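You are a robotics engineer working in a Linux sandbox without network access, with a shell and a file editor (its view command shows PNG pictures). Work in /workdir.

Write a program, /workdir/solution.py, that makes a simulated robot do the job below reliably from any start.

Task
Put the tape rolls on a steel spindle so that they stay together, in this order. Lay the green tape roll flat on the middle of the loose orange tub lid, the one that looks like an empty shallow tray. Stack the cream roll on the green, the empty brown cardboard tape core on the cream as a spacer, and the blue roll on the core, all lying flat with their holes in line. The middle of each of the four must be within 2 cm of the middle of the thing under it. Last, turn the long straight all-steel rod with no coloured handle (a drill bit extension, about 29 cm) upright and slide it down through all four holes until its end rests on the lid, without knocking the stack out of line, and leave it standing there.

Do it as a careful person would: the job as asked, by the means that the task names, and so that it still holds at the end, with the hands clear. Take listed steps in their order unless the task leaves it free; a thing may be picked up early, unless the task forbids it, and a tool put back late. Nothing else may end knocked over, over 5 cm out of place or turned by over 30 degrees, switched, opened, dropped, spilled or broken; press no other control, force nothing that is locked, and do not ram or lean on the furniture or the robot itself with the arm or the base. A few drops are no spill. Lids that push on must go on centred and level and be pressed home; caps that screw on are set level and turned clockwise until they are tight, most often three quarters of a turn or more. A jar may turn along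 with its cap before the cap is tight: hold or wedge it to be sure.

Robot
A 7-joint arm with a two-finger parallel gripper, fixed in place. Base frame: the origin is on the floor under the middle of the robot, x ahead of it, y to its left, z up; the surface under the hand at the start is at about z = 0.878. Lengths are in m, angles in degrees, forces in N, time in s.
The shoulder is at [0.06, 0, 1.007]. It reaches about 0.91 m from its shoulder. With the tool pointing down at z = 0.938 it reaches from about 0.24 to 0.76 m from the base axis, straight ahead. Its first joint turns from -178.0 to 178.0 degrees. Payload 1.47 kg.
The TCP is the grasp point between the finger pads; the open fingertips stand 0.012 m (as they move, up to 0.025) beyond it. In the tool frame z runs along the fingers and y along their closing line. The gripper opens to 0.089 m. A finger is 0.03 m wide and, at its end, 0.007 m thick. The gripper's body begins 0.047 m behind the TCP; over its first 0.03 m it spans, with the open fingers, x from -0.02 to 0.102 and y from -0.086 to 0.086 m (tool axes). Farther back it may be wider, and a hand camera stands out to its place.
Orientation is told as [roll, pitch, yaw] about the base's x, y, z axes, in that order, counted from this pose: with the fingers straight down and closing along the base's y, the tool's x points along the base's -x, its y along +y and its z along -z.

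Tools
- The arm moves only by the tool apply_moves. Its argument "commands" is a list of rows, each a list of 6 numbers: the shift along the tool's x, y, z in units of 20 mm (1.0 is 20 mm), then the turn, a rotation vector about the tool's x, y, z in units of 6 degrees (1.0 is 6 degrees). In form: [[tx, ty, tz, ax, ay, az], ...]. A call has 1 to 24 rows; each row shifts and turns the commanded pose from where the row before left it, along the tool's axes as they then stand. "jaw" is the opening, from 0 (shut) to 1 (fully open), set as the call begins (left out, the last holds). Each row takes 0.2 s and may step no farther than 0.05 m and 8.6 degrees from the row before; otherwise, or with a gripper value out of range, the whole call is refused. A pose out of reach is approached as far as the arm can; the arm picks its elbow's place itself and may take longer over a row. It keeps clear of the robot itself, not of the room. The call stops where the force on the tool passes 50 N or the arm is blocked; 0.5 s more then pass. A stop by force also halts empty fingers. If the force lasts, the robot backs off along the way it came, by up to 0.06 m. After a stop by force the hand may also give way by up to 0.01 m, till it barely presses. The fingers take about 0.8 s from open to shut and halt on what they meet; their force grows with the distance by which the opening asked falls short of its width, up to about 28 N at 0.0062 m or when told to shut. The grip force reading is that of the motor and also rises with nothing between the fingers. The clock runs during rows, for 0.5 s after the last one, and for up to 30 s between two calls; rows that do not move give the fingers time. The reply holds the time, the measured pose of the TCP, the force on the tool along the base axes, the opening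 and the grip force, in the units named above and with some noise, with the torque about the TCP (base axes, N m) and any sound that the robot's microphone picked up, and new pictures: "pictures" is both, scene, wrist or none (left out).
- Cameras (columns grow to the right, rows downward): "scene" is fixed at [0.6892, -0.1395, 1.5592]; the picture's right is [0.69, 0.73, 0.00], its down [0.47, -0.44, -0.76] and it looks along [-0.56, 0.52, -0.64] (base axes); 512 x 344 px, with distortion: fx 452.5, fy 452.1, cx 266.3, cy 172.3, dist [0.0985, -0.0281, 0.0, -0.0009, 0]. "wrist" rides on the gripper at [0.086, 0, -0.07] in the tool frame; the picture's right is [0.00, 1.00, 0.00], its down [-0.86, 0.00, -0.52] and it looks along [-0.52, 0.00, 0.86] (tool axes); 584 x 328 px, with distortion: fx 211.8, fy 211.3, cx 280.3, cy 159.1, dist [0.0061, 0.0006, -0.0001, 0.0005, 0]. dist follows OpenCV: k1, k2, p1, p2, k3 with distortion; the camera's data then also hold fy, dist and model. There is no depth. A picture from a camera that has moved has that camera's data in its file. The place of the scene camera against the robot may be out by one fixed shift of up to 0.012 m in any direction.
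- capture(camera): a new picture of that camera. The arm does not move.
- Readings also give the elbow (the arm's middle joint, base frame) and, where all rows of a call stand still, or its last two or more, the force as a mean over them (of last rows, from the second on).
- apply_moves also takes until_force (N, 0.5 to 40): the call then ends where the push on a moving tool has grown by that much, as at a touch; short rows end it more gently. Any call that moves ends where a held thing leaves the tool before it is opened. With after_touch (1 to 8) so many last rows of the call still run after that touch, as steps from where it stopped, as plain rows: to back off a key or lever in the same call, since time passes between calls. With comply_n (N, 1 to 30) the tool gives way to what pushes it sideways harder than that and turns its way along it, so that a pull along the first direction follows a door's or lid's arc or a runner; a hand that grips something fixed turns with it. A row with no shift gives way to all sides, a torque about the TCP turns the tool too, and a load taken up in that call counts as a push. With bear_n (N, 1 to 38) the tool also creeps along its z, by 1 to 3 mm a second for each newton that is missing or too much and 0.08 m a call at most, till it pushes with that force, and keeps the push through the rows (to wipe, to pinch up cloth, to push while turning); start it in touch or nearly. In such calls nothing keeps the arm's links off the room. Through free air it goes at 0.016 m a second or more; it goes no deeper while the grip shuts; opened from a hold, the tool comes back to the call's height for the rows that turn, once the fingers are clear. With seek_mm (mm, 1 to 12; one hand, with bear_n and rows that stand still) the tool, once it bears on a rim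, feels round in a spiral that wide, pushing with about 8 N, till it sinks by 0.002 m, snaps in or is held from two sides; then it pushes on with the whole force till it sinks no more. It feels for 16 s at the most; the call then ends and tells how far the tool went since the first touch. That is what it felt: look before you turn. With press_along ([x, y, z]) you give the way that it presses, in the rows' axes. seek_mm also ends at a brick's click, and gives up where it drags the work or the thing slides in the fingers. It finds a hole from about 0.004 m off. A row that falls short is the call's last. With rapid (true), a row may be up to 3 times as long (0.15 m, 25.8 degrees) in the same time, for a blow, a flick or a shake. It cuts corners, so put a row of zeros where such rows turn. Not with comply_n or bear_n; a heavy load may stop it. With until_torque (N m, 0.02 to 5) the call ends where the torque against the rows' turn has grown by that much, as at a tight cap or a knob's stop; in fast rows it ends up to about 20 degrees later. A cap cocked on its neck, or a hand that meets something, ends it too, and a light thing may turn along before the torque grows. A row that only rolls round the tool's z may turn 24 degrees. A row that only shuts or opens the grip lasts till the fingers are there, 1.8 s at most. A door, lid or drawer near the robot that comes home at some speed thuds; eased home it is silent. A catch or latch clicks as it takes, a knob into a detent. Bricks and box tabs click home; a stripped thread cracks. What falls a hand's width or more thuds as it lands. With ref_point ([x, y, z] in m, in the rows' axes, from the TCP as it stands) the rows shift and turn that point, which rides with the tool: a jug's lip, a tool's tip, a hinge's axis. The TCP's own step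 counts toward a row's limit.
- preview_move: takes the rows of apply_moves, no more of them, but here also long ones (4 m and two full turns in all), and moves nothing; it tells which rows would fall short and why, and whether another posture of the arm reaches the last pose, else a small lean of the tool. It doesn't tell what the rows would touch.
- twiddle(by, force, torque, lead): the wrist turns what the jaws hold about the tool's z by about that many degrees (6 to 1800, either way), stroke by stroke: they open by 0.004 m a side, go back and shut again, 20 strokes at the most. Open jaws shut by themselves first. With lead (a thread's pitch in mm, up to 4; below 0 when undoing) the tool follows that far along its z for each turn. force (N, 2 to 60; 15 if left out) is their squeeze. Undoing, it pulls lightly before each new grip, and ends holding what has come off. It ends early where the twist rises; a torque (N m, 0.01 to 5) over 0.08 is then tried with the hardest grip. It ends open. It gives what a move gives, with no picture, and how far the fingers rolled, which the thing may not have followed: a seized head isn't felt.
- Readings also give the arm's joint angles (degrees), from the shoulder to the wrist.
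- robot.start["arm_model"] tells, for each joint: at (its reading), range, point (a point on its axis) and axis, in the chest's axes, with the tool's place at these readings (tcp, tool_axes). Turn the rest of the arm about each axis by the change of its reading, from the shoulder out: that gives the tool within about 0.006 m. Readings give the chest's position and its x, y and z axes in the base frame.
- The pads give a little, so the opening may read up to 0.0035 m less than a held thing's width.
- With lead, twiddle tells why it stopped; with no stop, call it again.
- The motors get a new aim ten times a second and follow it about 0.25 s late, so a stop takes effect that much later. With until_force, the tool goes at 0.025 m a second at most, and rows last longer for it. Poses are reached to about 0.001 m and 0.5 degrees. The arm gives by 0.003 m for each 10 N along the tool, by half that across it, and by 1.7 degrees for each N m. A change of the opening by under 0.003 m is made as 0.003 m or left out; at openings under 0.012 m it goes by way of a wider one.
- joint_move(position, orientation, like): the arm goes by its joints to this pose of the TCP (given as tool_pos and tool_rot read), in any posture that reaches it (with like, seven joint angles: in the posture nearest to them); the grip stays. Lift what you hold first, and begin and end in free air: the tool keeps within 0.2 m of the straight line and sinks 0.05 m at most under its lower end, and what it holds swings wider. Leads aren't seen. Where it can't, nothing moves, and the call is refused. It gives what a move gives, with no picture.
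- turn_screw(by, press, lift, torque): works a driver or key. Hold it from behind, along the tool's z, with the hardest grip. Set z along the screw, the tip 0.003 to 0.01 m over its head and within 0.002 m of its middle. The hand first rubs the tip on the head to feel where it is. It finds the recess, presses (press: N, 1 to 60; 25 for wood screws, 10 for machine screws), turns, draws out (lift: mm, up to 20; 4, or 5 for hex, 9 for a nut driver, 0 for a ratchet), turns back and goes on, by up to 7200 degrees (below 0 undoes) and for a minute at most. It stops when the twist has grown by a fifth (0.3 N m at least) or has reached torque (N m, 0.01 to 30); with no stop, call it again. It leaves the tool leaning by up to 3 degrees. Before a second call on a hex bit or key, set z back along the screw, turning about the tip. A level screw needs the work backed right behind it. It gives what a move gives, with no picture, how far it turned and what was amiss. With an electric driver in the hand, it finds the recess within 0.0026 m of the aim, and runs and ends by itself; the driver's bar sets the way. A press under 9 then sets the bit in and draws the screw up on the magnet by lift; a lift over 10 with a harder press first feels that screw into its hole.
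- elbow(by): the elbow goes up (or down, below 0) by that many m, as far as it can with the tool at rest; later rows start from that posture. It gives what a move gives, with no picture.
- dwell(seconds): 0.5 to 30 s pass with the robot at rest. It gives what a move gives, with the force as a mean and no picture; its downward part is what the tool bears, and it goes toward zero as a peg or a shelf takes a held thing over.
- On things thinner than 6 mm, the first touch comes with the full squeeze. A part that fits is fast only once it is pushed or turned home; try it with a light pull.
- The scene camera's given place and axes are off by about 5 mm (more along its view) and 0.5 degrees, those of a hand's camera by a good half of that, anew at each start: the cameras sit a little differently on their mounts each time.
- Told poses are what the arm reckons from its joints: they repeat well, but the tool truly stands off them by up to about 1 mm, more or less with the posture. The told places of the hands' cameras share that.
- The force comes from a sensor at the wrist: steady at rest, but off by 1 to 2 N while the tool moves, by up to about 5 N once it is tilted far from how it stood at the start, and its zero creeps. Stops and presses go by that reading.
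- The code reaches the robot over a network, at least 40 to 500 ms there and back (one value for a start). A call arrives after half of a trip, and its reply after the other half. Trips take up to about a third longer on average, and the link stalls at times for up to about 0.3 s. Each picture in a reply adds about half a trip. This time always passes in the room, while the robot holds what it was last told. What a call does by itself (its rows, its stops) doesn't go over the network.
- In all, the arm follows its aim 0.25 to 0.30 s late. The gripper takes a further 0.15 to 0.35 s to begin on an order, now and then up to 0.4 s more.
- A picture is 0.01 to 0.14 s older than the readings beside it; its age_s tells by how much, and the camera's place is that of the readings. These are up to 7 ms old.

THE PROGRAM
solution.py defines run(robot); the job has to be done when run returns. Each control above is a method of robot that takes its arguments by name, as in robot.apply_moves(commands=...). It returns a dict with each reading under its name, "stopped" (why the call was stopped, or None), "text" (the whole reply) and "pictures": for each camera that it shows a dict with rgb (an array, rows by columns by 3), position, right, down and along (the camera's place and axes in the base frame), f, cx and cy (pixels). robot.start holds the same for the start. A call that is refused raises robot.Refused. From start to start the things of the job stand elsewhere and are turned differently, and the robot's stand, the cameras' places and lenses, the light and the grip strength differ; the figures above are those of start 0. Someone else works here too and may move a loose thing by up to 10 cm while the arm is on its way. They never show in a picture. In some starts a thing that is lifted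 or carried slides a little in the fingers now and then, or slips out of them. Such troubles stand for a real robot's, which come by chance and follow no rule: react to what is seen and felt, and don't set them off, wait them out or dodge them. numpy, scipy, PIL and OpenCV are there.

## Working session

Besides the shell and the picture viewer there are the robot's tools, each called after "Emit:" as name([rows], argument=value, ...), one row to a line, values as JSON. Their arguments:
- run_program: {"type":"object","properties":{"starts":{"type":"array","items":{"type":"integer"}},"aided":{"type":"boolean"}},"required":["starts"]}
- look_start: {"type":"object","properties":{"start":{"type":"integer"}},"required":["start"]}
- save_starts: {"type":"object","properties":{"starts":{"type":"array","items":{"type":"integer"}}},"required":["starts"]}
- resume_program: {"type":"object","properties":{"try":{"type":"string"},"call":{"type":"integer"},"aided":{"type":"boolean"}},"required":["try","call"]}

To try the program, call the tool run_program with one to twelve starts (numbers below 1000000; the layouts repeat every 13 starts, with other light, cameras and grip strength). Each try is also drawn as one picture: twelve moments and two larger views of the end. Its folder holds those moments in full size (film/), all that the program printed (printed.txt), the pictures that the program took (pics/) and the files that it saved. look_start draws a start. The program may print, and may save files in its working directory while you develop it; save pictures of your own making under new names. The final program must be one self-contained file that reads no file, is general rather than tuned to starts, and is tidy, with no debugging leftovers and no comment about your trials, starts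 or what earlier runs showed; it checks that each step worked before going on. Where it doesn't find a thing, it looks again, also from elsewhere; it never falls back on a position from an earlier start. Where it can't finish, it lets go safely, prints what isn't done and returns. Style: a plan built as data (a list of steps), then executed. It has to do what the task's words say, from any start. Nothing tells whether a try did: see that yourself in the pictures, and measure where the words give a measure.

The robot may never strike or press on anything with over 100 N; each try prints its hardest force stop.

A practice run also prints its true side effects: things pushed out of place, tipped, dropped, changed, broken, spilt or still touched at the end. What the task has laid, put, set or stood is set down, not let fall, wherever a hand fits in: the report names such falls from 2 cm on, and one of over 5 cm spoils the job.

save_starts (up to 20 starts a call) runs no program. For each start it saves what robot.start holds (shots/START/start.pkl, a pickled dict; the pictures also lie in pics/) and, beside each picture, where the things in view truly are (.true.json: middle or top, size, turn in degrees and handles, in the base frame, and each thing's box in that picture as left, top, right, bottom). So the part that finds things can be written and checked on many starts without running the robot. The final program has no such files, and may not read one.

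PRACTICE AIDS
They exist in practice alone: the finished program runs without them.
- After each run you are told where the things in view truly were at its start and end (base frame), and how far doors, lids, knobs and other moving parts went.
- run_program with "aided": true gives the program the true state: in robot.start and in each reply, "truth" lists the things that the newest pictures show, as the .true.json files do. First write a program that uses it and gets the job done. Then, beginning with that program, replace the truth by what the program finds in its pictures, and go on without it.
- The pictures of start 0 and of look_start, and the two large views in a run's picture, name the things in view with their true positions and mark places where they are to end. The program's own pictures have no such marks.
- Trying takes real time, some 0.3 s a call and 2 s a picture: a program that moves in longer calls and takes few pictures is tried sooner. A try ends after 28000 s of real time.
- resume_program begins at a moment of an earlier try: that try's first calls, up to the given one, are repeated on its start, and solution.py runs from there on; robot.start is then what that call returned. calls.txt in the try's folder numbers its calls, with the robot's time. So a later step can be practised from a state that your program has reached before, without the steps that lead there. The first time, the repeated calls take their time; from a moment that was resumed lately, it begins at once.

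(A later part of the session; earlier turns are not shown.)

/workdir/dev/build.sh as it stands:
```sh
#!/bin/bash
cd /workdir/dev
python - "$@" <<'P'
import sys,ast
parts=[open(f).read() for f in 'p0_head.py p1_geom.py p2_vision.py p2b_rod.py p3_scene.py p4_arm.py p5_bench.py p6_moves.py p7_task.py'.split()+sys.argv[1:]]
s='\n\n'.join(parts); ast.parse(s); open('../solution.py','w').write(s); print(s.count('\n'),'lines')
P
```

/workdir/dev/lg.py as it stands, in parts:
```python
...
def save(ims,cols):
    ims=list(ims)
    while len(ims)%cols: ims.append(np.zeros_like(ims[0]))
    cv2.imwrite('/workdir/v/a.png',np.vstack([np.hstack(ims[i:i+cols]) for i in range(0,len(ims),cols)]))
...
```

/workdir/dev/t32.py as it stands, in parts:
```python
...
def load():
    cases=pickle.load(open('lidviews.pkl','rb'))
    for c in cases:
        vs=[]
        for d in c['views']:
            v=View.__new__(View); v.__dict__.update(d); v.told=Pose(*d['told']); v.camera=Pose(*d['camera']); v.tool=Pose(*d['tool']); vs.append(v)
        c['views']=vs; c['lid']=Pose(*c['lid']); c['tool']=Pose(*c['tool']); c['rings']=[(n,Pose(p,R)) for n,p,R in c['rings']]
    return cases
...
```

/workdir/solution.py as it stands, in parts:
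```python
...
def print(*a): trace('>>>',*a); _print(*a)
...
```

Emit:
run_program(starts=[1001,1003,1005,1007,1009,1011], aided=true)

```text
start 1001: the program ran to its end; ended at 317 s after 174 calls; force stops 0; side effects: none; picture: runs/025_start1001/film.png
truly, at the start (base frame, m): tape roll middle [0.325, 0.17, 0.916], turned 45.0 degrees; tub lid middle [0.233, 0.29, 0.903], turned 135.0 degrees; tape roll middle [0.123, 0.369, 0.909], turned 53.0 degrees; spent tape roll middle [0.419, 0.277, 0.916], turned 45.0 degrees; tape roll middle [0.488, 0.431, 0.922], turned 45.0 degrees; drill bit extension middle [0.309, 0.448, 0.904], turned 22.0 degrees; nail set middle [0.569, 0.336, 0.905], turned -17.0 degrees; spare cabinet panel middle [0.398, 0.504, 0.888], turned 44.0 degrees; water bottle cap middle [0.033, 0.459, 1.095], turned 65.0 degrees; hose swivel middle [0.612, 0.4, 0.913], turned 25.0 degrees; nut driver middle [0.587, 0.495, 0.908], turned 31.0 degrees; water bottle middle [0.034, 0.458, 0.992], turned 65.0 degrees; spray bottle trigger middle [0.687, 0.131, 0.982], turned to -0.0 degrees (shut 0.0, open 24.0); small mixing paddle middle [0.119, 0.542, 0.909], turned -39.0 degrees; spray gun extension middle [0.648, 0.507, 0.919], turned 33.0 degrees
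truly, at the end (base frame, m): tape roll middle [0.233, 0.288, 0.927], turned 86.0 degrees; tub lid middle [0.233, 0.29, 0.903], turned 135.0 degrees; tape roll middle [0.234, 0.286, 0.957], turned 73.0 degrees; spent tape roll middle [0.235, 0.286, 0.987], turned 58.0 degrees; tape roll middle [0.235, 0.284, 1.029], turned 10.0 degrees; drill bit extension middle [0.235, 0.285, 1.046], turned -137.0 degrees; nail set middle [0.569, 0.336, 0.905], turned -17.0 degrees; spray bottle trigger middle [0.687, 0.131, 0.982], turned to -0.0 degrees (shut 0.0, open 24.0); sandpaper pack middle [0.571, -0.006, 0.882], turned 43.0 degrees; hose swivel middle [0.612, 0.4, 0.913], turned 25.0 degrees; spare cabinet panel middle [0.398, 0.504, 0.888], turned 44.0 degrees; nut driver middle [0.587, 0.495, 0.908], turned 31.0 degrees; spray bottle middle [0.719, 0.14, 0.887], turned -165.0 degrees; water bottle cap middle [0.033, 0.459, 1.095], turned 65.0 degrees; spray gun extension middle [0.648, 0.507, 0.919], turned 33.0 degrees
truly, parts that move: spray bottle trigger turns from 0 (shut) to 24 (open) degrees: -0 at the start, -0 to -0 on the way, -0 at the end
stack the cream roll on the green: an earlier step has come undone
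Done.

start 1003: the program ran to its end; ended at 336 s after 175 calls; force stops 0; side effects: none; picture: runs/025_start1003/film.png
truly, at the start (base frame, m): tape roll middle [0.431, 0.205, 0.916], turned 45.0 degrees; tub lid middle [0.304, 0.28, 0.903], turned 136.0 degrees; tape roll middle [0.219, 0.417, 0.909], turned 45.0 degrees; spent tape roll middle [0.525, 0.313, 0.916], turned 45.0 degrees; tape roll middle [0.594, 0.467, 0.922], turned 45.0 degrees; drill bit extension middle [0.415, 0.484, 0.904], turned 22.0 degrees; water bottle middle [0.14, 0.494, 0.992], turned 65.0 degrees; spare cabinet panel middle [0.504, 0.539, 0.888], turned 44.0 degrees; nail set middle [0.675, 0.371, 0.905], turned -17.0 degrees; small mixing paddle middle [0.225, 0.578, 0.909], turned -39.0 degrees; hose swivel middle [0.718, 0.435, 0.913], turned 25.0 degrees; nut driver middle [0.693, 0.53, 0.908], turned 31.0 degrees
truly, at the end (base frame, m): tape roll middle [0.306, 0.281, 0.927], turned 46.0 degrees; tub lid middle [0.305, 0.281, 0.903], turned 137.0 degrees; tape roll middle [0.306, 0.279, 0.957], turned -57.0 degrees; spent tape roll middle [0.306, 0.278, 0.987], turned 55.0 degrees; tape roll middle [0.305, 0.277, 1.029], turned 56.0 degrees; drill bit extension middle [0.306, 0.276, 1.046], turned -132.0 degrees; nail set middle [0.675, 0.371, 0.905], turned -17.0 degrees; hose swivel middle [0.718, 0.435, 0.913], turned 25.0 degrees; spare cabinet panel middle [0.504, 0.539, 0.888], turned 44.0 degrees
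truly, parts that move: spray bottle trigger turns from 0 (shut) to 24 (open) degrees: -0 at the start, -0 to -0 on the way, -0 at the end; grey caulking gun trigger turns from 0 (shut) to 26 (open) degrees: -0 at the start, -0 to -0 on the way, -0 at the end
stack the cream roll on the green: an earlier step has come undone
Done.

start 1005: the program ran to its end; ended at 317 s after 174 calls; force stops 0; side effects: none; picture: runs/025_start1005/film.png
truly, at the start (base frame, m): tape roll middle [0.431, 0.205, 0.916], turned 45.0 degrees; tub lid middle [0.339, 0.325, 0.903], turned 135.0 degrees; tape roll middle [0.219, 0.417, 0.909], turned 45.0 degrees; spent tape roll middle [0.542, 0.29, 0.916], turned -37.0 degrees; tape roll middle [0.594, 0.467, 0.922], turned 45.0 degrees; drill bit extension middle [0.415, 0.484, 0.904], turned 22.0 degrees; water bottle middle [0.14, 0.494, 0.992], turned 65.0 degrees; small mixing paddle middle [0.225, 0.578, 0.909], turned -39.0 degrees; spare cabinet panel middle [0.504, 0.539, 0.888], turned 44.0 degrees; half sandpaper sheet middle [0.081, 0.675, 0.975], its own corners [[0.082, 0.568, 0.975], [0.185, 0.704, 0.975], [0.081, 0.782, 0.976], [-0.022, 0.647, 0.975]], 100% lying open; patch compound tub middle [0.089, 0.682, 0.926], turned 49.0 degrees; spray wand middle [0.453, 0.748, 0.915], turned 13.0 degrees; nail set middle [0.675, 0.371, 0.905], turned -17.0 degrees; nut driver middle [0.693, 0.53, 0.908], turned 31.0 degrees
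truly, at the end (base frame, m): tape roll middle [0.341, 0.324, 0.927], turned 35.0 degrees; tub lid middle [0.34, 0.325, 0.903], turned 135.0 degrees; tape roll middle [0.342, 0.322, 0.957], turned 23.0 degrees; spent tape roll middle [0.343, 0.323, 0.987], turned -26.0 degrees; tape roll middle [0.343, 0.322, 1.029], turned 45.0 degrees; drill bit extension middle [0.344, 0.322, 1.046], turned -132.0 degrees; nail set middle [0.675, 0.371, 0.905], turned -17.0 degrees; sandpaper pack middle [0.677, 0.03, 0.882], turned 43.0 degrees; hose swivel middle [0.718, 0.435, 0.913], turned 25.0 degrees; spare cabinet panel middle [0.504, 0.539, 0.888], turned 44.0 degrees; nut driver middle [0.693, 0.53, 0.908], turned 31.0 degrees; water bottle cap middle [0.14, 0.494, 1.095], turned 65.0 degrees
truly, parts that move: spray bottle trigger turns from 0 (shut) to 24 (open) degrees: -0 at the start, -0 to -0 on the way, -0 at the end; grey caulking gun trigger turns from 0 (shut) to 26 (open) degrees: -0 at the start, -0 to -0 on the way, -0 at the end
stack the cream roll on the green: an earlier step has come undone
Done.

start 1007: the program ran to its end; ended at 314 s after 174 calls; force stops 0; side effects: none; picture: runs/025_start1007/film.png
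truly, at the start (base frame, m): tape roll middle [0.396, 0.17, 0.916], turned 45.0 degrees; tub lid middle [0.304, 0.29, 0.903], turned 135.0 degrees; tape roll middle [0.155, 0.339, 0.909], turned 46.0 degrees; spent tape roll middle [0.49, 0.277, 0.916], turned 45.0 degrees; tape roll middle [0.559, 0.431, 0.922], turned 45.0 degrees; drill bit extension middle [0.38, 0.448, 0.904], turned 22.0 degrees; nail set middle [0.64, 0.336, 0.905], turned -17.0 degrees; hose swivel middle [0.682, 0.399, 0.913], turned 25.0 degrees; spray bottle trigger middle [0.758, 0.131, 0.982], turned to -0.0 degrees (shut 0.0, open 24.0); spare cabinet panel middle [0.469, 0.504, 0.888], turned 44.0 degrees; nut driver middle [0.658, 0.495, 0.908], turned 31.0 degrees; sandpaper pack middle [0.642, -0.006, 0.882], turned 43.0 degrees; spray gun extension middle [0.719, 0.507, 0.919], turned 33.0 degrees; water bottle cap middle [0.104, 0.459, 1.095], turned 65.0 degrees
truly, at the end (base frame, m): tape roll middle [0.302, 0.287, 0.927], turned 90.0 degrees; tub lid middle [0.303, 0.289, 0.903], turned 134.0 degrees; tape roll middle [0.302, 0.286, 0.957], turned 101.0 degrees; spent tape roll middle [0.304, 0.285, 0.987], turned 56.0 degrees; tape roll middle [0.303, 0.282, 1.029], turned 45.0 degrees; drill bit extension middle [0.301, 0.281, 1.046], turned -131.0 degrees; nail set middle [0.64, 0.336, 0.905], turned -17.0 degrees; spray bottle trigger middle [0.758, 0.131, 0.982], turned to -0.0 degrees (shut 0.0, open 24.0); sandpaper pack middle [0.642, -0.006, 0.882], turned 43.0 degrees; hose swivel middle [0.682, 0.4, 0.913], turned 25.0 degrees; spare cabinet panel middle [0.469, 0.504, 0.888], turned 44.0 degrees; nut driver middle [0.658, 0.495, 0.908], turned 31.0 degrees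; water bottle cap middle [0.104, 0.459, 1.095], turned 65.0 degrees
truly, parts that move: spray bottle trigger turns from 0 (shut) to 24 (open) degrees: -0 at the start, -0 to -0 on the way, -0 at the end
stack the cream roll on the green: an earlier step has come undone
Done.

start 1009: the program ran to its end; ended at 307 s after 173 calls; force stops 0; side effects: none; picture: runs/025_start1009/film.png
truly, at the start (base frame, m): tape roll middle [0.325, 0.17, 0.916], turned 45.0 degrees; tub lid middle [0.191, 0.272, 0.903], turned 131.0 degrees; tape roll middle [0.113, 0.382, 0.909], turned 45.0 degrees; spent tape roll middle [0.419, 0.277, 0.916], turned 45.0 degrees; tape roll middle [0.488, 0.431, 0.922], turned 45.0 degrees; drill bit extension middle [0.309, 0.448, 0.904], turned 22.0 degrees; water bottle cap middle [0.033, 0.459, 1.095], turned 65.0 degrees; water bottle middle [0.034, 0.458, 0.992], turned 65.0 degrees; small mixing paddle middle [0.119, 0.542, 0.909], turned -39.0 degrees; spare cabinet panel middle [0.398, 0.504, 0.888], turned 44.0 degrees; nail set middle [0.569, 0.336, 0.905], turned -17.0 degrees; half sandpaper sheet middle [-0.025, 0.64, 0.975], its own corners [[-0.024, 0.533, 0.975], [0.078, 0.669, 0.975], [-0.025, 0.747, 0.976], [-0.128, 0.611, 0.975]], 100% lying open; spray wand middle [0.347, 0.713, 0.915], turned 13.0 degrees; nut driver middle [0.587, 0.495, 0.908], turned 31.0 degrees; hose swivel middle [0.612, 0.399, 0.913], turned 25.0 degrees; patch compound tub middle [-0.018, 0.647, 0.926], turned 49.0 degrees
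truly, at the end (base frame, m): tape roll middle [0.193, 0.271, 0.927], turned 78.0 degrees; tub lid middle [0.191, 0.27, 0.903], turned 131.0 degrees; tape roll middle [0.193, 0.272, 0.957], turned -139.0 degrees; spent tape roll middle [0.19, 0.272, 0.987], turned 69.0 degrees; tape roll middle [0.188, 0.271, 1.029], turned 51.0 degrees; drill bit extension middle [0.19, 0.271, 1.046], turned -131.0 degrees; sandpaper pack middle [0.571, -0.006, 0.882], turned 43.0 degrees; spare cabinet panel middle [0.398, 0.504, 0.888], turned 44.0 degrees; water bottle cap middle [0.033, 0.459, 1.095], turned 65.0 degrees; nut driver middle [0.587, 0.495, 0.908], turned 31.0 degrees; water bottle middle [0.034, 0.459, 0.992], turned 65.0 degrees
truly, parts that move: spray bottle trigger turns from 0 (shut) to 24 (open) degrees: -0 at the start, -0 to -0 on the way, -0 at the end; grey caulking gun trigger turns from 0 (shut) to 26 (open) degrees: -0 at the start, -0 to -0 on the way, -0 at the end
stack the cream roll on the green: an earlier step has come undone
Done.

start 1011: the program ran to its end; ended at 242 s after 134 calls; force stops 0; side effects: none; picture: runs/025_start1011/film.png
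truly, at the start (base frame, m): tape roll middle [0.431, 0.134, 0.916], turned 45.0 degrees; tub lid middle [0.307, 0.204, 0.903], turned -44.0 degrees; tape roll middle [0.219, 0.346, 0.909], turned 45.0 degrees; spent tape roll middle [0.525, 0.242, 0.916], turned 45.0 degrees; tape roll middle [0.594, 0.396, 0.922], turned 45.0 degrees; drill bit extension middle [0.415, 0.413, 0.904], turned 22.0 degrees; sandpaper pack middle [0.677, -0.041, 0.882], turned 43.0 degrees; spray bottle trigger middle [0.793, 0.096, 0.982], turned to -0.0 degrees (shut 0.0, open 24.0); sandpaper scrap middle [0.759, -0.196, 0.879], its own corners [[0.76, -0.244, 0.878], [0.806, -0.198, 0.878], [0.757, -0.148, 0.878], [0.711, -0.194, 0.878]], 100% lying open
truly, at the end (base frame, m): tape roll middle [0.303, 0.207, 0.927], turned 91.0 degrees; tub lid middle [0.308, 0.205, 0.903], turned -44.0 degrees; tape roll middle [0.305, 0.206, 0.957], turned 8.0 degrees; spent tape roll middle [0.308, 0.208, 0.987], turned 92.0 degrees; tape roll middle [0.308, 0.208, 1.029], turned 44.0 degrees; drill bit extension middle [0.31, 0.207, 1.046], turned -140.0 degrees; sandpaper pack middle [0.677, -0.041, 0.882], turned 43.0 degrees; nail set middle [0.675, 0.3, 0.905], turned -17.0 degrees
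truly, parts that move: spray bottle trigger turns from 0 (shut) to 24 (open) degrees: -0 at the start, -0 to -0 on the way, -0 at the end
Done.
```

```bash
cd /workdir/dev && ./build.sh && cp ../solution.py final_v2.py && md5sum ../solution.py && awk 'length>120' ../solution.py; python -m pyflakes ../solution.py 2>&1 | head; grep -nE "open\(|pickle|truth|trace\(" ../solution.py
```

```text
1709 lines
3eaa3f9a0f221eab39dcd64b134824bf  ../solution.py
python3.13: No module named pyflakes
```

Emit:
run_program(starts=[2001,2002,2003,2004,2005,2006,2007,2008,2009,2010,2011,2012])

```text
start 2001: the program ran to its end; ended at 264 s after 135 calls; force stops 0; side effects: none; picture: runs/026_start2001/film.png
truly, at the start (base frame, m): tape roll middle [0.457, 0.107, 0.916], turned 142.0 degrees; tub lid middle [0.339, 0.255, 0.903], turned 135.0 degrees; tape roll middle [0.219, 0.346, 0.909], turned 45.0 degrees; spent tape roll middle [0.525, 0.242, 0.916], turned 45.0 degrees; tape roll middle [0.594, 0.396, 0.922], turned 45.0 degrees; drill bit extension middle [0.415, 0.413, 0.904], turned 22.0 degrees; water bottle cap middle [0.14, 0.423, 1.095], turned 65.0 degrees; water bottle middle [0.14, 0.423, 0.992], turned 65.0 degrees; half sandpaper sheet middle [0.081, 0.605, 0.975], its own corners [[0.082, 0.498, 0.975], [0.185, 0.633, 0.975], [0.081, 0.712, 0.976], [-0.022, 0.576, 0.975]], 100% lying open; patch compound tub middle [0.089, 0.612, 0.926], turned 49.0 degrees; small mixing paddle middle [0.225, 0.507, 0.909], turned -39.0 degrees
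truly, at the end (base frame, m): tape roll middle [0.339, 0.253, 0.927], turned 163.0 degrees; tub lid middle [0.34, 0.255, 0.903], turned 135.0 degrees; tape roll middle [0.341, 0.252, 0.957], turned 62.0 degrees; spent tape roll middle [0.342, 0.252, 0.987], turned 60.0 degrees; tape roll middle [0.341, 0.251, 1.029], turned 45.0 degrees; drill bit extension middle [0.34, 0.253, 1.046], turned -139.0 degrees; nail set middle [0.675, 0.3, 0.905], turned -17.0 degrees; sandpaper pack middle [0.677, -0.041, 0.882], turned 43.0 degrees; spray bottle trigger middle [0.793, 0.096, 0.982], turned to -0.0 degrees (shut 0.0, open 24.0); hose swivel middle [0.718, 0.364, 0.913], turned 25.0 degrees; spare cabinet panel middle [0.504, 0.469, 0.888], turned 44.0 degrees; water bottle cap middle [0.14, 0.423, 1.095], turned 65.0 degrees
truly, parts that move: spray bottle trigger turns from 0 (shut) to 24 (open) degrees: -0 at the start, -0 to -0 on the way, -0 at the end
Done.

start 2002: the program ran to its end; ended at 306 s after 155 calls; force stops 0; side effects: none; picture: runs/026_start2002/film.png
truly, at the start (base frame, m): tape roll middle [0.325, 0.17, 0.916], turned 45.0 degrees; tub lid middle [0.233, 0.29, 0.903], turned 135.0 degrees; tape roll middle [0.123, 0.369, 0.909], turned 53.0 degrees; spent tape roll middle [0.419, 0.277, 0.916], turned 45.0 degrees; tape roll middle [0.488, 0.431, 0.922], turned 45.0 degrees; drill bit extension middle [0.309, 0.448, 0.904], turned 22.0 degrees; spare cabinet panel middle [0.398, 0.504, 0.888], turned 44.0 degrees; nail set middle [0.569, 0.336, 0.905], turned -17.0 degrees; water bottle cap middle [0.033, 0.459, 1.095], turned 65.0 degrees; hose swivel middle [0.612, 0.4, 0.913], turned 25.0 degrees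; nut driver middle [0.587, 0.495, 0.908], turned 31.0 degrees; water bottle middle [0.034, 0.458, 0.992], turned 65.0 degrees; small mixing paddle middle [0.119, 0.542, 0.909], turned -39.0 degrees; spray gun extension middle [0.648, 0.507, 0.919], turned 33.0 degrees; pry bar middle [0.542, 0.639, 0.915], turned -27.0 degrees; spray wand middle [0.347, 0.713, 0.915], turned 13.0 degrees
truly, at the end (base frame, m): tape roll middle [0.229, 0.288, 0.927], turned 40.0 degrees; tub lid middle [0.233, 0.288, 0.903], turned 135.0 degrees; tape roll middle [0.233, 0.285, 0.957], turned 96.0 degrees; spent tape roll middle [0.231, 0.291, 0.987], turned 95.0 degrees; tape roll middle [0.231, 0.289, 1.029], turned 0.0 degrees; drill bit extension middle [0.232, 0.289, 1.046], turned -136.0 degrees; nail set middle [0.569, 0.336, 0.905], turned -17.0 degrees; hose swivel middle [0.612, 0.4, 0.913], turned 25.0 degrees; spare cabinet panel middle [0.398, 0.504, 0.888], turned 44.0 degrees; nut driver middle [0.587, 0.495, 0.908], turned 31.0 degrees; water bottle cap middle [0.033, 0.459, 1.095], turned 65.0 degrees
truly, parts that move: spray bottle trigger turns from 0 (shut) to 24 (open) degrees: -0 at the start, -0 to -0 on the way, -0 at the end
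Done.

start 2003: the program ran to its end; ended at 262 s after 135 calls; force stops 0; side effects: none; picture: runs/026_start2003/film.png
truly, at the start (base frame, m): tape roll middle [0.361, 0.205, 0.916], turned 45.0 degrees; tub lid middle [0.269, 0.325, 0.903], turned 135.0 degrees; tape roll middle [0.188, 0.44, 0.909], turned -140.0 degrees; spent tape roll middle [0.454, 0.313, 0.916], turned 45.0 degrees; tape roll middle [0.523, 0.467, 0.922], turned 45.0 degrees; drill bit extension middle [0.344, 0.484, 0.904], turned 22.0 degrees; water bottle cap middle [0.069, 0.494, 1.095], turned 65.0 degrees; water bottle middle [0.069, 0.494, 0.992], turned 65.0 degrees; small mixing paddle middle [0.154, 0.578, 0.909], turned -39.0 degrees; half sandpaper sheet middle [0.011, 0.675, 0.975], its own corners [[0.011, 0.568, 0.975], [0.114, 0.704, 0.975], [0.01, 0.782, 0.976], [-0.092, 0.647, 0.975]], 100% lying open; patch compound tub middle [0.018, 0.682, 0.926], turned 49.0 degrees
truly, at the end (base frame, m): tape roll middle [0.268, 0.323, 0.927], turned 67.0 degrees; tub lid middle [0.269, 0.325, 0.903], turned 135.0 degrees; tape roll middle [0.269, 0.323, 0.957], turned 175.0 degrees; spent tape roll middle [0.268, 0.323, 0.987], turned 57.0 degrees; tape roll middle [0.268, 0.321, 1.029], turned 56.0 degrees; drill bit extension middle [0.269, 0.322, 1.046], turned -138.0 degrees; nail set middle [0.605, 0.371, 0.905], turned -17.0 degrees; spray bottle trigger middle [0.722, 0.167, 0.982], turned to -0.0 degrees (shut 0.0, open 24.0); sandpaper pack middle [0.607, 0.03, 0.882], turned 43.0 degrees; hose swivel middle [0.647, 0.435, 0.913], turned 25.0 degrees; spare cabinet panel middle [0.433, 0.54, 0.888], turned 44.0 degrees; nut driver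 middle [0.622, 0.53, 0.908], turned 31.0 degrees; spray bottle middle [0.755, 0.175, 0.887], turned -165.0 degrees; water bottle cap middle [0.069, 0.494, 1.095], turned 65.0 degrees
truly, parts that move: spray bottle trigger turns from 0 (shut) to 24 (open) degrees: -0 at the start, -0 to -0 on the way, -0 at the end; grey caulking gun trigger turns from 0 (shut) to 26 (open) degrees: -0 at the start, -0 to -0 on the way, -0 at the end
Done.

start 2004: the program ran to its end; ended at 258 s after 135 calls; force stops 0; side effects: none; picture: runs/026_start2004/film.png
truly, at the start (base frame, m): tape roll middle [0.431, 0.205, 0.916], turned 45.0 degrees; tub lid middle [0.304, 0.28, 0.903], turned 136.0 degrees; tape roll middle [0.219, 0.417, 0.909], turned 45.0 degrees; spent tape roll middle [0.525, 0.313, 0.916], turned 45.0 degrees; tape roll middle [0.594, 0.467, 0.922], turned 45.0 degrees; drill bit extension middle [0.415, 0.484, 0.904], turned 22.0 degrees; sandpaper pack middle [0.677, 0.03, 0.882], turned 43.0 degrees
truly, at the end (base frame, m): tape roll middle [0.303, 0.278, 0.927], turned 56.0 degrees; tub lid middle [0.304, 0.281, 0.903], turned 136.0 degrees; tape roll middle [0.306, 0.277, 0.957], turned 20.0 degrees; spent tape roll middle [0.307, 0.277, 0.987], turned 56.0 degrees; tape roll middle [0.306, 0.275, 1.029], turned 45.0 degrees; drill bit extension middle [0.311, 0.272, 1.046], turned -132.0 degrees; sandpaper pack middle [0.677, 0.03, 0.882], turned 43.0 degrees; nail set middle [0.675, 0.371, 0.905], turned -17.0 degrees; spray bottle trigger middle [0.793, 0.167, 0.982], turned to -0.0 degrees (shut 0.0, open 24.0); hose swivel middle [0.718, 0.435, 0.913], turned 25.0 degrees
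truly, parts that move: spray bottle trigger turns from 0 (shut) to 24 (open) degrees: -0 at the start, -0 to -0 on the way, -0 at the end
Done.

start 2005: the program ran to its end; ended at 247 s after 140 calls; force stops 0; side effects: none; picture: runs/026_start2005/film.png
truly, at the start (base frame, m): tape roll middle [0.396, 0.24, 0.916], turned 45.0 degrees; tub lid middle [0.304, 0.361, 0.903], turned 135.0 degrees; tape roll middle [0.17, 0.413, 0.909], turned 138.0 degrees; spent tape roll middle [0.49, 0.348, 0.916], turned 45.0 degrees; tape roll middle [0.559, 0.502, 0.922], turned 45.0 degrees; drill bit extension middle [0.379, 0.519, 0.904], turned 22.0 degrees; water bottle cap middle [0.104, 0.529, 1.095], turned 65.0 degrees; spare cabinet panel middle [0.469, 0.575, 0.888], turned 44.0 degrees; water bottle middle [0.104, 0.529, 0.992], turned 65.0 degrees; small mixing paddle middle [0.189, 0.613, 0.909], turned -39.0 degrees; nail set middle [0.64, 0.407, 0.905], turned -17.0 degrees; hose swivel middle [0.682, 0.47, 0.913], turned 25.0 degrees; nut driver middle [0.658, 0.566, 0.908], turned 31.0 degrees
truly, at the end (base frame, m): tape roll middle [0.305, 0.359, 0.927], turned 55.0 degrees; tub lid middle [0.304, 0.361, 0.903], turned 135.0 degrees; tape roll middle [0.309, 0.359, 0.957], turned -156.0 degrees; spent tape roll middle [0.311, 0.36, 0.987], turned 66.0 degrees; tape roll middle [0.311, 0.36, 1.029], turned 57.0 degrees; drill bit extension middle [0.311, 0.359, 1.046], turned -125.0 degrees; nail set middle [0.64, 0.407, 0.905], turned -17.0 degrees; spray bottle trigger middle [0.758, 0.202, 0.982], turned to -0.0 degrees (shut 0.0, open 24.0); sandpaper pack middle [0.642, 0.065, 0.882], turned 43.0 degrees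; hose swivel middle [0.682, 0.47, 0.913], turned 25.0 degrees; spare cabinet panel middle [0.469, 0.575, 0.888], turned 44.0 degrees; nut driver middle [0.658, 0.566, 0.908], turned 31.0 degrees; spray bottle middle [0.79, 0.211, 0.887], turned -165.0 degrees; water bottle cap middle [0.104, 0.53, 1.095], turned 65.0 degrees
truly, parts that move: spray bottle trigger turns from 0 (shut) to 24 (open) degrees: -0 at the start, -0 to -0 on the way, -0 at the end
stack the core on the cream roll: the core is not where it was
Done.

start 2006: the program ran to its end; ended at 262 s after 135 calls; force stops 0; side effects: none; picture: runs/026_start2006/film.png
truly, at the start (base frame, m): tape roll middle [0.431, 0.205, 0.916], turned 45.0 degrees; tub lid middle [0.339, 0.325, 0.903], turned 135.0 degrees; tape roll middle [0.219, 0.417, 0.909], turned 45.0 degrees; spent tape roll middle [0.542, 0.29, 0.916], turned -37.0 degrees; tape roll middle [0.594, 0.467, 0.922], turned 45.0 degrees; drill bit extension middle [0.415, 0.484, 0.904], turned 22.0 degrees; water bottle cap middle [0.14, 0.494, 1.095], turned 65.0 degrees; water bottle middle [0.14, 0.494, 0.992], turned 65.0 degrees
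truly, at the end (base frame, m): tape roll middle [0.341, 0.328, 0.927], turned -143.0 degrees; tub lid middle [0.34, 0.326, 0.903], turned 135.0 degrees; tape roll middle [0.341, 0.328, 0.957], turned 23.0 degrees; spent tape roll middle [0.339, 0.33, 0.987], turned -23.0 degrees; tape roll middle [0.339, 0.331, 1.029], turned 46.0 degrees; drill bit extension middle [0.342, 0.331, 1.046], turned -130.0 degrees; nail set middle [0.675, 0.371, 0.905], turned -17.0 degrees; sandpaper pack middle [0.677, 0.03, 0.882], turned 43.0 degrees; hose swivel middle [0.718, 0.435, 0.913], turned 25.0 degrees; spare cabinet panel middle [0.504, 0.539, 0.888], turned 44.0 degrees; nut driver middle [0.693, 0.53, 0.908], turned 31.0 degrees; water bottle cap middle [0.14, 0.494, 1.095], turned 65.0 degrees
truly, parts that move: spray bottle trigger turns from 0 (shut) to 24 (open) degrees: -0 at the start, -0 to -0 on the way, -0 at the end; grey caulking gun trigger turns from 0 (shut) to 26 (open) degrees: -0 at the start, -0 to -0 on the way, -0 at the end
Done.

start 2007: the program ran to its end; ended at 266 s after 135 calls; force stops 0; side effects: none; picture: runs/026_start2007/film.png
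truly, at the start (base frame, m): tape roll middle [0.431, 0.205, 0.916], turned 45.0 degrees; tub lid middle [0.339, 0.325, 0.903], turned 135.0 degrees; tape roll middle [0.219, 0.417, 0.909], turned 45.0 degrees; spent tape roll middle [0.56, 0.29, 0.916], turned -151.0 degrees; tape roll middle [0.594, 0.467, 0.922], turned 45.0 degrees; drill bit extension middle [0.415, 0.484, 0.904], turned 22.0 degrees; water bottle cap middle [0.14, 0.494, 1.095], turned 65.0 degrees; sandpaper pack middle [0.677, 0.03, 0.882], turned 43.0 degrees; water bottle middle [0.14, 0.494, 0.992], turned 65.0 degrees; nail set middle [0.675, 0.371, 0.905], turned -17.0 degrees
truly, at the end (base frame, m): tape roll middle [0.34, 0.324, 0.927], turned 77.0 degrees; tub lid middle [0.34, 0.326, 0.903], turned 135.0 degrees; tape roll middle [0.343, 0.323, 0.957], turned 50.0 degrees; spent tape roll middle [0.345, 0.323, 0.987], turned -144.0 degrees; tape roll middle [0.345, 0.321, 1.029], turned 47.0 degrees; drill bit extension middle [0.346, 0.321, 1.046], turned -132.0 degrees; nail set middle [0.675, 0.371, 0.905], turned -17.0 degrees; sandpaper pack middle [0.677, 0.03, 0.882], turned 43.0 degrees; hose swivel middle [0.718, 0.435, 0.913], turned 25.0 degrees; spare cabinet panel middle [0.504, 0.539, 0.888], turned 44.0 degrees; nut driver middle [0.693, 0.53, 0.908], turned 31.0 degrees; water bottle cap middle [0.14, 0.494, 1.095], turned 65.0 degrees
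truly, parts that move: spray bottle trigger turns from 0 (shut) to 24 (open) degrees: -0 at the start, -0 to -0 on the way, -0 at the end; grey caulking gun trigger turns from 0 (shut) to 26 (open) degrees: -0 at the start, -0 to -0 on the way, -0 at the end
Done.

start 2008: the program ran to its end; ended at 288 s after 155 calls; force stops 0; side effects: none; picture: runs/026_start2008/film.png
truly, at the start (base frame, m): tape roll middle [0.396, 0.17, 0.916], turned 45.0 degrees; tub lid middle [0.304, 0.29, 0.903], turned 135.0 degrees; tape roll middle [0.155, 0.339, 0.909], turned 46.0 degrees; spent tape roll middle [0.49, 0.277, 0.916], turned 45.0 degrees; tape roll middle [0.559, 0.431, 0.922], turned 45.0 degrees; drill bit extension middle [0.38, 0.448, 0.904], turned 22.0 degrees; water bottle cap middle [0.104, 0.459, 1.095], turned 65.0 degrees; water bottle middle [0.104, 0.458, 0.992], turned 65.0 degrees; small mixing paddle middle [0.189, 0.542, 0.909], turned -39.0 degrees; half sandpaper sheet middle [0.046, 0.64, 0.975], its own corners [[0.047, 0.533, 0.975], [0.149, 0.669, 0.975], [0.045, 0.747, 0.976], [-0.057, 0.611, 0.975]], 100% lying open; patch compound tub middle [0.053, 0.647, 0.926], turned 49.0 degrees; spare cabinet panel middle [0.469, 0.504, 0.888], turned 44.0 degrees
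truly, at the end (base frame, m): tape roll middle [0.305, 0.29, 0.927], turned 89.0 degrees; tub lid middle [0.306, 0.29, 0.903], turned 134.0 degrees; tape roll middle [0.307, 0.29, 0.957], turned 90.0 degrees; spent tape roll middle [0.309, 0.292, 0.987], turned 54.0 degrees; tape roll middle [0.309, 0.291, 1.029], turned 57.0 degrees; drill bit extension middle [0.31, 0.292, 1.046], turned -131.0 degrees; nail set middle [0.64, 0.336, 0.905], turned -17.0 degrees; spray bottle trigger middle [0.758, 0.131, 0.982], turned to -0.0 degrees (shut 0.0, open 24.0); sandpaper pack middle [0.642, -0.006, 0.882], turned 43.0 degrees; hose swivel middle [0.682, 0.399, 0.913], turned 25.0 degrees; spare cabinet panel middle [0.469, 0.504, 0.888], turned 44.0 degrees; nut driver middle [0.658, 0.495, 0.908], turned 31.0 degrees; water bottle cap middle [0.104, 0.459, 1.095], turned 65.0 degrees
truly, parts that move: spray bottle trigger turns from 0 (shut) to 24 (open) degrees: -0 at the start, -0 to -0 on the way, -0 at the end
Done.

start 2009: the program ran to its end; ended at 282 s after 154 calls; force stops 0; side effects: none; picture: runs/026_start2009/film.png
truly, at the start (base frame, m): tape roll middle [0.396, 0.099, 0.916], turned 45.0 degrees; tub lid middle [0.304, 0.219, 0.903], turned 135.0 degrees; tape roll middle [0.206, 0.317, 0.909], turned -133.0 degrees; spent tape roll middle [0.49, 0.207, 0.916], turned 45.0 degrees; tape roll middle [0.559, 0.361, 0.922], turned 45.0 degrees; drill bit extension middle [0.38, 0.378, 0.904], turned 22.0 degrees; water bottle middle [0.104, 0.388, 0.992], turned 65.0 degrees; spare cabinet panel middle [0.469, 0.433, 0.888], turned 44.0 degrees; small mixing paddle middle [0.189, 0.472, 0.909], turned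 -39.0 degrees; nail set middle [0.64, 0.265, 0.905], turned -17.0 degrees; spray wand middle [0.418, 0.642, 0.915], turned 13.0 degrees; half sandpaper sheet middle [0.046, 0.569, 0.975], its own corners [[0.047, 0.462, 0.975], [0.149, 0.598, 0.975], [0.045, 0.676, 0.976], [-0.057, 0.541, 0.975]], 100% lying open; nut driver middle [0.658, 0.424, 0.908], turned 31.0 degrees; hose swivel middle [0.682, 0.329, 0.913], turned 25.0 degrees
truly, at the end (base frame, m): tape roll middle [0.304, 0.216, 0.927], turned 54.0 degrees; tub lid middle [0.306, 0.218, 0.903], turned 134.0 degrees; tape roll middle [0.306, 0.214, 0.957], turned -89.0 degrees; spent tape roll middle [0.306, 0.214, 0.987], turned 57.0 degrees; tape roll middle [0.306, 0.211, 1.029], turned 21.0 degrees; drill bit extension middle [0.306, 0.211, 1.046], turned -140.0 degrees; nail set middle [0.64, 0.265, 0.905], turned -17.0 degrees; sandpaper pack middle [0.642, -0.077, 0.882], turned 43.0 degrees; hose swivel middle [0.682, 0.329, 0.913], turned 25.0 degrees; spare cabinet panel middle [0.469, 0.433, 0.888], turned 44.0 degrees; water bottle cap middle [0.104, 0.388, 1.095], turned 65.0 degrees
truly, parts that move: spray bottle trigger turns from 0 (shut) to 24 (open) degrees: -0 at the start, -0 to -0 on the way, -0 at the end; grey caulking gun trigger turns from 0 (shut) to 26 (open) degrees: -0 at the start, -0 to -0 on the way, -0 at the end
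Done.

start 2010: the program ran to its end; ended at 275 s after 136 calls; force stops 0; side effects: none; picture: runs/026_start2010/film.png
truly, at the start (base frame, m): tape roll middle [0.325, 0.17, 0.916], turned 45.0 degrees; tub lid middle [0.191, 0.272, 0.903], turned 131.0 degrees; tape roll middle [0.113, 0.382, 0.909], turned 45.0 degrees; spent tape roll middle [0.419, 0.277, 0.916], turned 45.0 degrees; tape roll middle [0.488, 0.431, 0.922], turned 45.0 degrees; drill bit extension middle [0.309, 0.448, 0.904], turned 22.0 degrees; nail set middle [0.569, 0.336, 0.905], turned -17.0 degrees; hose swivel middle [0.612, 0.399, 0.913], turned 25.0 degrees; spare cabinet panel middle [0.398, 0.504, 0.888], turned 44.0 degrees; spray bottle trigger middle [0.687, 0.131, 0.982], turned to -0.0 degrees (shut 0.0, open 24.0); nut driver middle [0.587, 0.495, 0.908], turned 31.0 degrees; sandpaper pack middle [0.571, -0.006, 0.882], turned 43.0 degrees; water bottle cap middle [0.033, 0.459, 1.095], turned 65.0 degrees; spray gun extension middle [0.648, 0.507, 0.919], turned 33.0 degrees; water bottle middle [0.034, 0.458, 0.992], turned 65.0 degrees
truly, at the end (base frame, m): tape roll middle [0.191, 0.27, 0.927], turned 69.0 degrees; tub lid middle [0.191, 0.272, 0.903], turned 131.0 degrees; tape roll middle [0.194, 0.27, 0.957], turned -11.0 degrees; spent tape roll middle [0.195, 0.27, 0.987], turned 72.0 degrees; tape roll middle [0.195, 0.268, 1.029], turned 0.0 degrees; drill bit extension middle [0.194, 0.268, 1.046], turned -132.0 degrees; nail set middle [0.569, 0.336, 0.905], turned -17.0 degrees; spray bottle trigger middle [0.687, 0.131, 0.982], turned to -0.0 degrees (shut 0.0, open 24.0); sandpaper pack middle [0.571, -0.006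, 0.882], turned 43.0 degrees; hose swivel middle [0.612, 0.399, 0.913], turned 25.0 degrees; spare cabinet panel middle [0.398, 0.504, 0.888], turned 44.0 degrees; water bottle cap middle [0.033, 0.459, 1.095], turned 65.0 degrees; nut driver middle [0.587, 0.495, 0.908], turned 31.0 degrees; water bottle middle [0.034, 0.459, 0.992], turned 65.0 degrees
truly, parts that move: spray bottle trigger turns from 0 (shut) to 24 (open) degrees: -0 at the start, -0 to -0 on the way, -0 at the end
Done.

start 2011: the program ran to its end; ended at 245 s after 135 calls; force stops 0; side effects: none; picture: runs/026_start2011/film.png
truly, at the start (base frame, m): tape roll middle [0.325, 0.17, 0.916], turned 45.0 degrees; tub lid middle [0.204, 0.272, 0.903], turned -34.0 degrees; tape roll middle [0.113, 0.382, 0.909], turned 45.0 degrees; spent tape roll middle [0.419, 0.277, 0.916], turned 45.0 degrees; tape roll middle [0.488, 0.431, 0.922], turned 45.0 degrees; drill bit extension middle [0.309, 0.448, 0.904], turned 22.0 degrees; water bottle cap middle [0.033, 0.459, 1.095], turned 65.0 degrees; water bottle middle [0.034, 0.458, 0.992], turned 65.0 degrees; spare cabinet panel middle [0.398, 0.504, 0.888], turned 44.0 degrees; small mixing paddle middle [0.119, 0.542, 0.909], turned -39.0 degrees; nail set middle [0.569, 0.336, 0.905], turned -17.0 degrees; hose swivel middle [0.612, 0.399, 0.913], turned 25.0 degrees; nut driver middle [0.587, 0.495, 0.908], turned 31.0 degrees
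truly, at the end (base frame, m): tape roll middle [0.204, 0.272, 0.927], turned 67.0 degrees; tub lid middle [0.204, 0.273, 0.903], turned -34.0 degrees; tape roll middle [0.205, 0.271, 0.957], turned 56.0 degrees; spent tape roll middle [0.205, 0.272, 0.987], turned 69.0 degrees; tape roll middle [0.206, 0.269, 1.029], turned 45.0 degrees; drill bit extension middle [0.208, 0.269, 1.046], turned -134.0 degrees; nail set middle [0.569, 0.336, 0.905], turned -17.0 degrees; hose swivel middle [0.612, 0.399, 0.913], turned 25.0 degrees; spare cabinet panel middle [0.398, 0.504, 0.888], turned 44.0 degrees; nut driver middle [0.587, 0.495, 0.908], turned 31.0 degrees
truly, parts that move: spray bottle trigger turns from 0 (shut) to 24 (open) degrees: -0 at the start, -0 to -0 on the way, -0 at the end; grey caulking gun trigger turns from 0 (shut) to 26 (open) degrees: -0 at the start, -0 to -0 on the way, -0 at the end
Done.

start 2012: the program ran to its end; ended at 437 s after 220 calls; force stops 0; side effects: tub lid was pushed out of place; picture: runs/026_start2012/film.png
truly, at the start (base frame, m): tape roll middle [0.431, 0.134, 0.916], turned 45.0 degrees; tub lid middle [0.307, 0.204, 0.903], turned -44.0 degrees; tape roll middle [0.219, 0.346, 0.909], turned 45.0 degrees; spent tape roll middle [0.525, 0.242, 0.916], turned 45.0 degrees; tape roll middle [0.594, 0.396, 0.922], turned 45.0 degrees; drill bit extension middle [0.415, 0.413, 0.904], turned 22.0 degrees; water bottle cap middle [0.14, 0.423, 1.095], turned 65.0 degrees; water bottle middle [0.14, 0.423, 0.992], turned 65.0 degrees; half sandpaper sheet middle [0.081, 0.605, 0.975], its own corners [[0.082, 0.498, 0.975], [0.185, 0.633, 0.975], [0.081, 0.712, 0.976], [-0.022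, 0.576, 0.975]], 100% lying open; small mixing paddle middle [0.225, 0.507, 0.909], turned -39.0 degrees; patch compound tub middle [0.089, 0.612, 0.926], turned 49.0 degrees
truly, at the end (base frame, m): tape roll middle [0.384, 0.102, 0.928], turned 132.0 degrees; tub lid middle [0.382, 0.101, 0.904], turned -82.0 degrees; tape roll middle [0.385, 0.1, 0.958], turned -52.0 degrees; spent tape roll middle [0.385, 0.099, 0.988], turned 23.0 degrees; tape roll middle [0.384, 0.097, 1.03], turned 22.0 degrees; drill bit extension middle [0.383, 0.1, 1.047], turned -164.0 degrees; sandpaper pack middle [0.677, -0.041, 0.882], turned 43.0 degrees; spray bottle trigger middle [0.793, 0.096, 0.982], turned to -0.0 degrees (shut 0.0, open 24.0)
truly, parts that move: spray bottle trigger turns from 0 (shut) to 24 (open) degrees: -0 at the start, -0 to -0 on the way, -0 at the end; grey caulking gun trigger turns from 0 (shut) to 26 (open) degrees: -0 at the start, -0 to -0 on the way, -0 at the end
stack the cream roll on the green: the cream roll is not where it was
lay the green roll on the lid: the lid is no longer here
Done.
```

```bash
cd /workdir/runs/026_start2012 && md5sum /workdir/solution.py && cat printed.txt && ls pics | grep png | tr '\n' ' ' && python - <<'E'
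import json,glob,numpy as np
print()
for f in sorted(glob.glob('pics/*wrist.json'))[11:60]:
    j=json.load(open(f)); j=j.get('camera',j)
    r=np.array(j['right']); print(f.split('/')[-1][:3],np.round(j['position'],3),round(np.degrees(np.arctan2(r[1],r[0])),1))
E
```

```text
3eaa3f9a0f221eab39dcd64b134824bf  /workdir/solution.py
stack the cream roll on the green: the cream roll is not where it was
lay the green roll on the lid: the lid is no longer here
Done.
000_scene.png 000_wrist.png 001_scene.png 002_wrist.png 006_wrist.png 008_wrist.png 011_wrist.png 014_wrist.png 016_wrist.png 019_wrist.png 022_wrist.png 024_wrist.png 027_wrist.png 030_wrist.png 032_wrist.png 041_wrist.png 045_wrist.png 048_wrist.png 052_wrist.png 056_wrist.png 059_wrist.png 061_wrist.png 068_wrist.png 072_wrist.png 074_wrist.png 078_wrist.png 082_wrist.png 084_wrist.png 087_wrist.png 093_wrist.png 098_wrist.png 104_wrist.png 106_wrist.png 109_wrist.png 115_wrist.png 117_wrist.png 121_wrist.png 123_wrist.png 126_wrist.png 128_wrist.png 131_wrist.png 135_wrist.png 137_wrist.png 139_wrist.png 145_wrist.png 148_wrist.png 151_wrist.png 154_wrist.png 158_wrist.png 160_wrist.png 162_wrist.png 168_wrist.png 171_wrist.png 173_wrist.png 177_wrist.png 180_wrist.png 182_wrist.png 184_wrist.png 190_wrist.png 193_wrist.png 195_wrist.png 199_wrist.png 202_wrist.png 204_wrist.png 206_wrist.png 212_wrist.png 215_wrist.png 217_wrist.png 221_wrist.png 224_wrist.png 228_wrist.png 231_wrist.png 233_wrist.png 235_wrist.png 249_wrist.png 260_wrist.png 
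030 [0.429 0.035 1.07 ] -153.1
032 [0.428 0.037 1.032] -153.1
041 [0.428 0.037 1.014] -153.1
045 [0.423 0.206 1.035] -130.9
048 [0.342 0.111 1.03 ] -130.4
052 [0.341 0.111 1.011] -130.4
056 [0.341 0.11  1.091] -130.4
059 [0.316 0.348 1.077] -60.0
061 [0.316 0.348 1.038] -60.0
068 [0.317 0.348 1.012] -60.4
072 [0.38  0.288 1.072] -82.7
074 [0.397 0.165 1.067] -82.7
078 [0.396 0.164 1.046] -82.7
082 [0.396 0.164 1.125] -82.7
084 [0.393 0.139 1.097] -105.3
087 [0.393 0.134 1.058] -105.3
093 [0.396 0.127 1.032] -105.2
098 [0.242 0.25  1.02 ] -138.4
104 [0.242 0.25  1.078] -138.7
106 [0.324 0.016 1.094] 165.4
109 [0.323 0.011 1.057] 164.9
115 [0.324 0.006 1.031] 164.9
117 [0.421 0.211 1.034] -127.9
121 [0.346 0.364 1.338] 37.3
123 [0.511 0.344 1.337] -52.1
126 [0.458 0.185 1.032] -86.1
128 [0.47 0.06 1.03] -86.1
131 [0.47  0.061 1.011] -85.6
135 [0.47  0.062 1.09 ] -85.6
137 [0.469 0.072 1.092] -85.6
139 [0.469 0.068 1.052] -85.6
145 [0.469 0.066 1.027] -85.6
148 [0.421 0.21  1.036] -63.2
151 [0.48  0.097 1.033] -63.2
154 [0.48  0.1   1.011] -63.3
158 [0.479 0.1   1.091] -63.3
160 [0.312 0.366 1.076] -48.7
162 [0.314 0.367 1.037] -48.7
168 [0.314 0.367 1.011] -48.7
171 [0.476 0.174 1.072] -93.5
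173 [0.468 0.049 1.068] -93.5
177 [0.467 0.049 1.046] -93.5
180 [0.467 0.049 1.126] -93.5
182 [0.62  0.201 1.079] -80.3
184 [0.618 0.202 1.039] -80.2
190 [0.62  0.202 1.014] -80.2
193 [0.484 0.149 1.097] -102.5
195 [0.457 0.026 1.1  ] -103.0
199 [0.458 0.026 1.078] -102.5
```

View /workdir/runs/026_start2012/film.png

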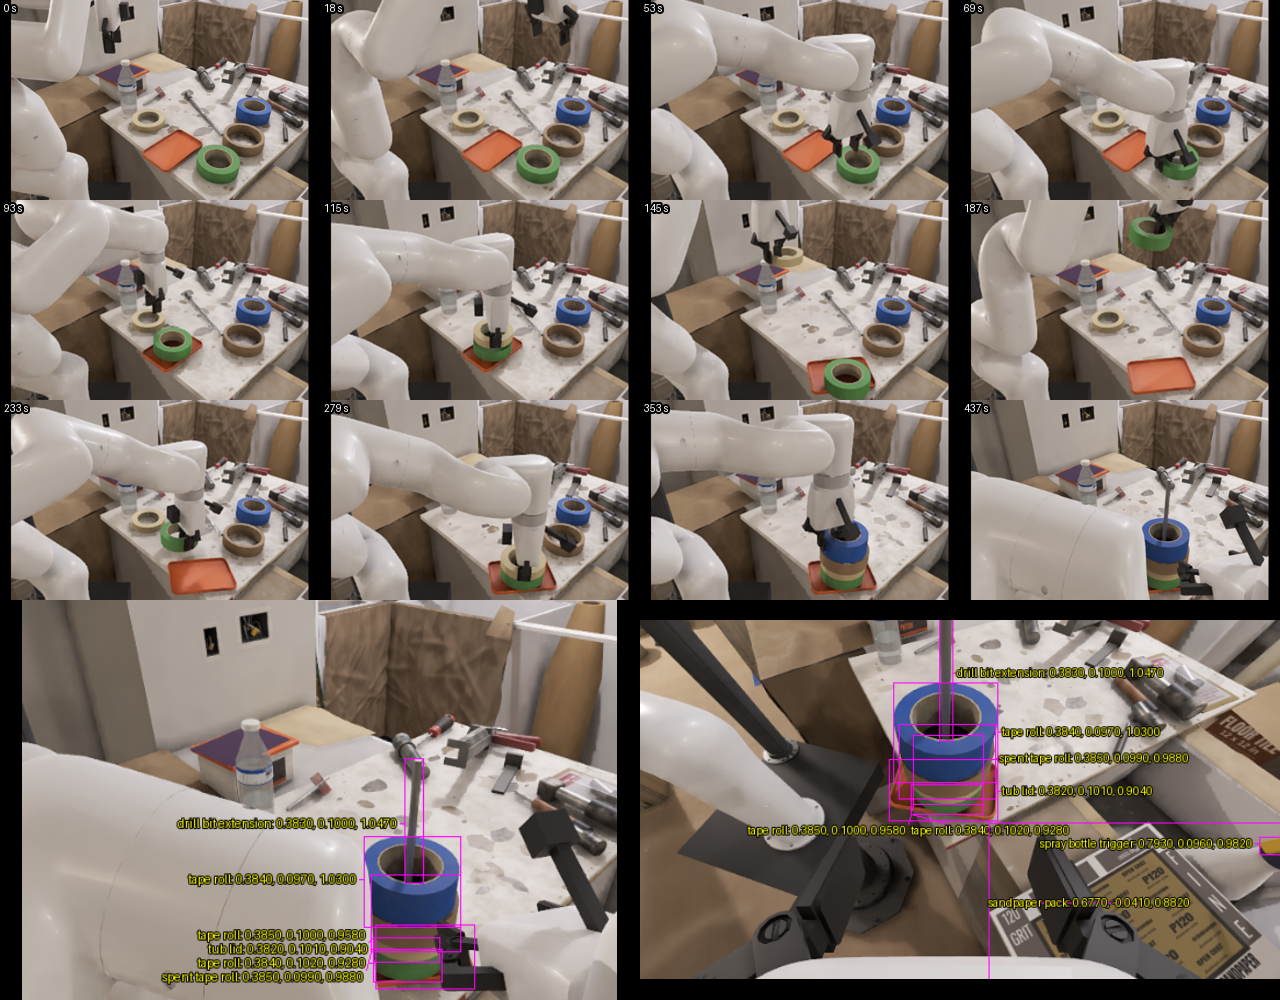

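```bash
cd /workdir/runs/026_start2012 && sed -n 54,95p calls.txt | tr '\n' ';'; echo; ls film; cat pics/093_wrist.json | head -c 900; cd /workdir/dev && python - <<'E'
from lg import *
from PIL import Image
d='/workdir/runs/026_start2012/pics/'
ims=[]
for n in ('056','072','074','078','082','084','087','093','098','104','106','109'):
    im=np.array(Image.open(d+n+'_wrist.png').convert('RGB'))[...,::-1].copy()
    cv2.putText(im,n,(5,20),0,0.7,(0,255,255),2); ims.append(im)
save(ims,3)
E
```

```text
54 109.0 s apply_moves;55 110.0 s apply_moves;56 112.5 s apply_moves;57 113.4 s apply_moves;58 114.8 s apply_moves;59 119.0 s apply_moves;60 120.1 s apply_moves;61 122.1 s apply_moves;62 124.3 s apply_moves;63 125.3 s apply_moves;64 127.5 s apply_moves;65 128.5 s apply_moves;66 130.2 s apply_moves;67 131.2 s apply_moves;68 132.6 s apply_moves;69 135.6 s apply_moves;70 137.8 s apply_moves;71 139.2 s apply_moves;72 140.2 s apply_moves;73 141.7 s apply_moves;74 145.3 s apply_moves;75 149.1 s apply_moves;76 150.1 s apply_moves;77 151.4 s apply_moves;78 155.7 s apply_moves;79 157.3 s apply_moves;80 159.5 s apply_moves;81 160.6 s apply_moves;82 163.8 s apply_moves;83 164.8 s apply_moves;84 166.6 s apply_moves;85 167.6 s apply_moves;86 168.9 s apply_moves;87 172.2 s apply_moves;88 174.0 s apply_moves;89 175.4 s apply_moves;90 176.4 s apply_moves;91 179.4 s apply_moves;92 180.5 s apply_moves;93 182.0 s apply_moves;94 187.4 s apply_moves;95 188.4 s apply_moves;
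00_0s.png
01_18s.png
02_53s.png
03_69s.png
04_93s.png
05_115s.png
06_145s.png
07_187s.png
08_233s.png
09_279s.png
10_353s.png
11_437s.png
{"position": [0.3961, 0.1272, 1.0318], "right": [-0.26, -0.9557, 0.1381], "down": [-0.8398, 0.2944, 0.4561], "along": [-0.4766, 0.0026, -0.8791], "f": 211.8, "cx": 280.3, "cy": 159.1, "fy": 211.3, "dist": [0.0061, 0.0006, -0.0001, 0.0005, 0], "model": "radial", "age_s": 0.035}
```

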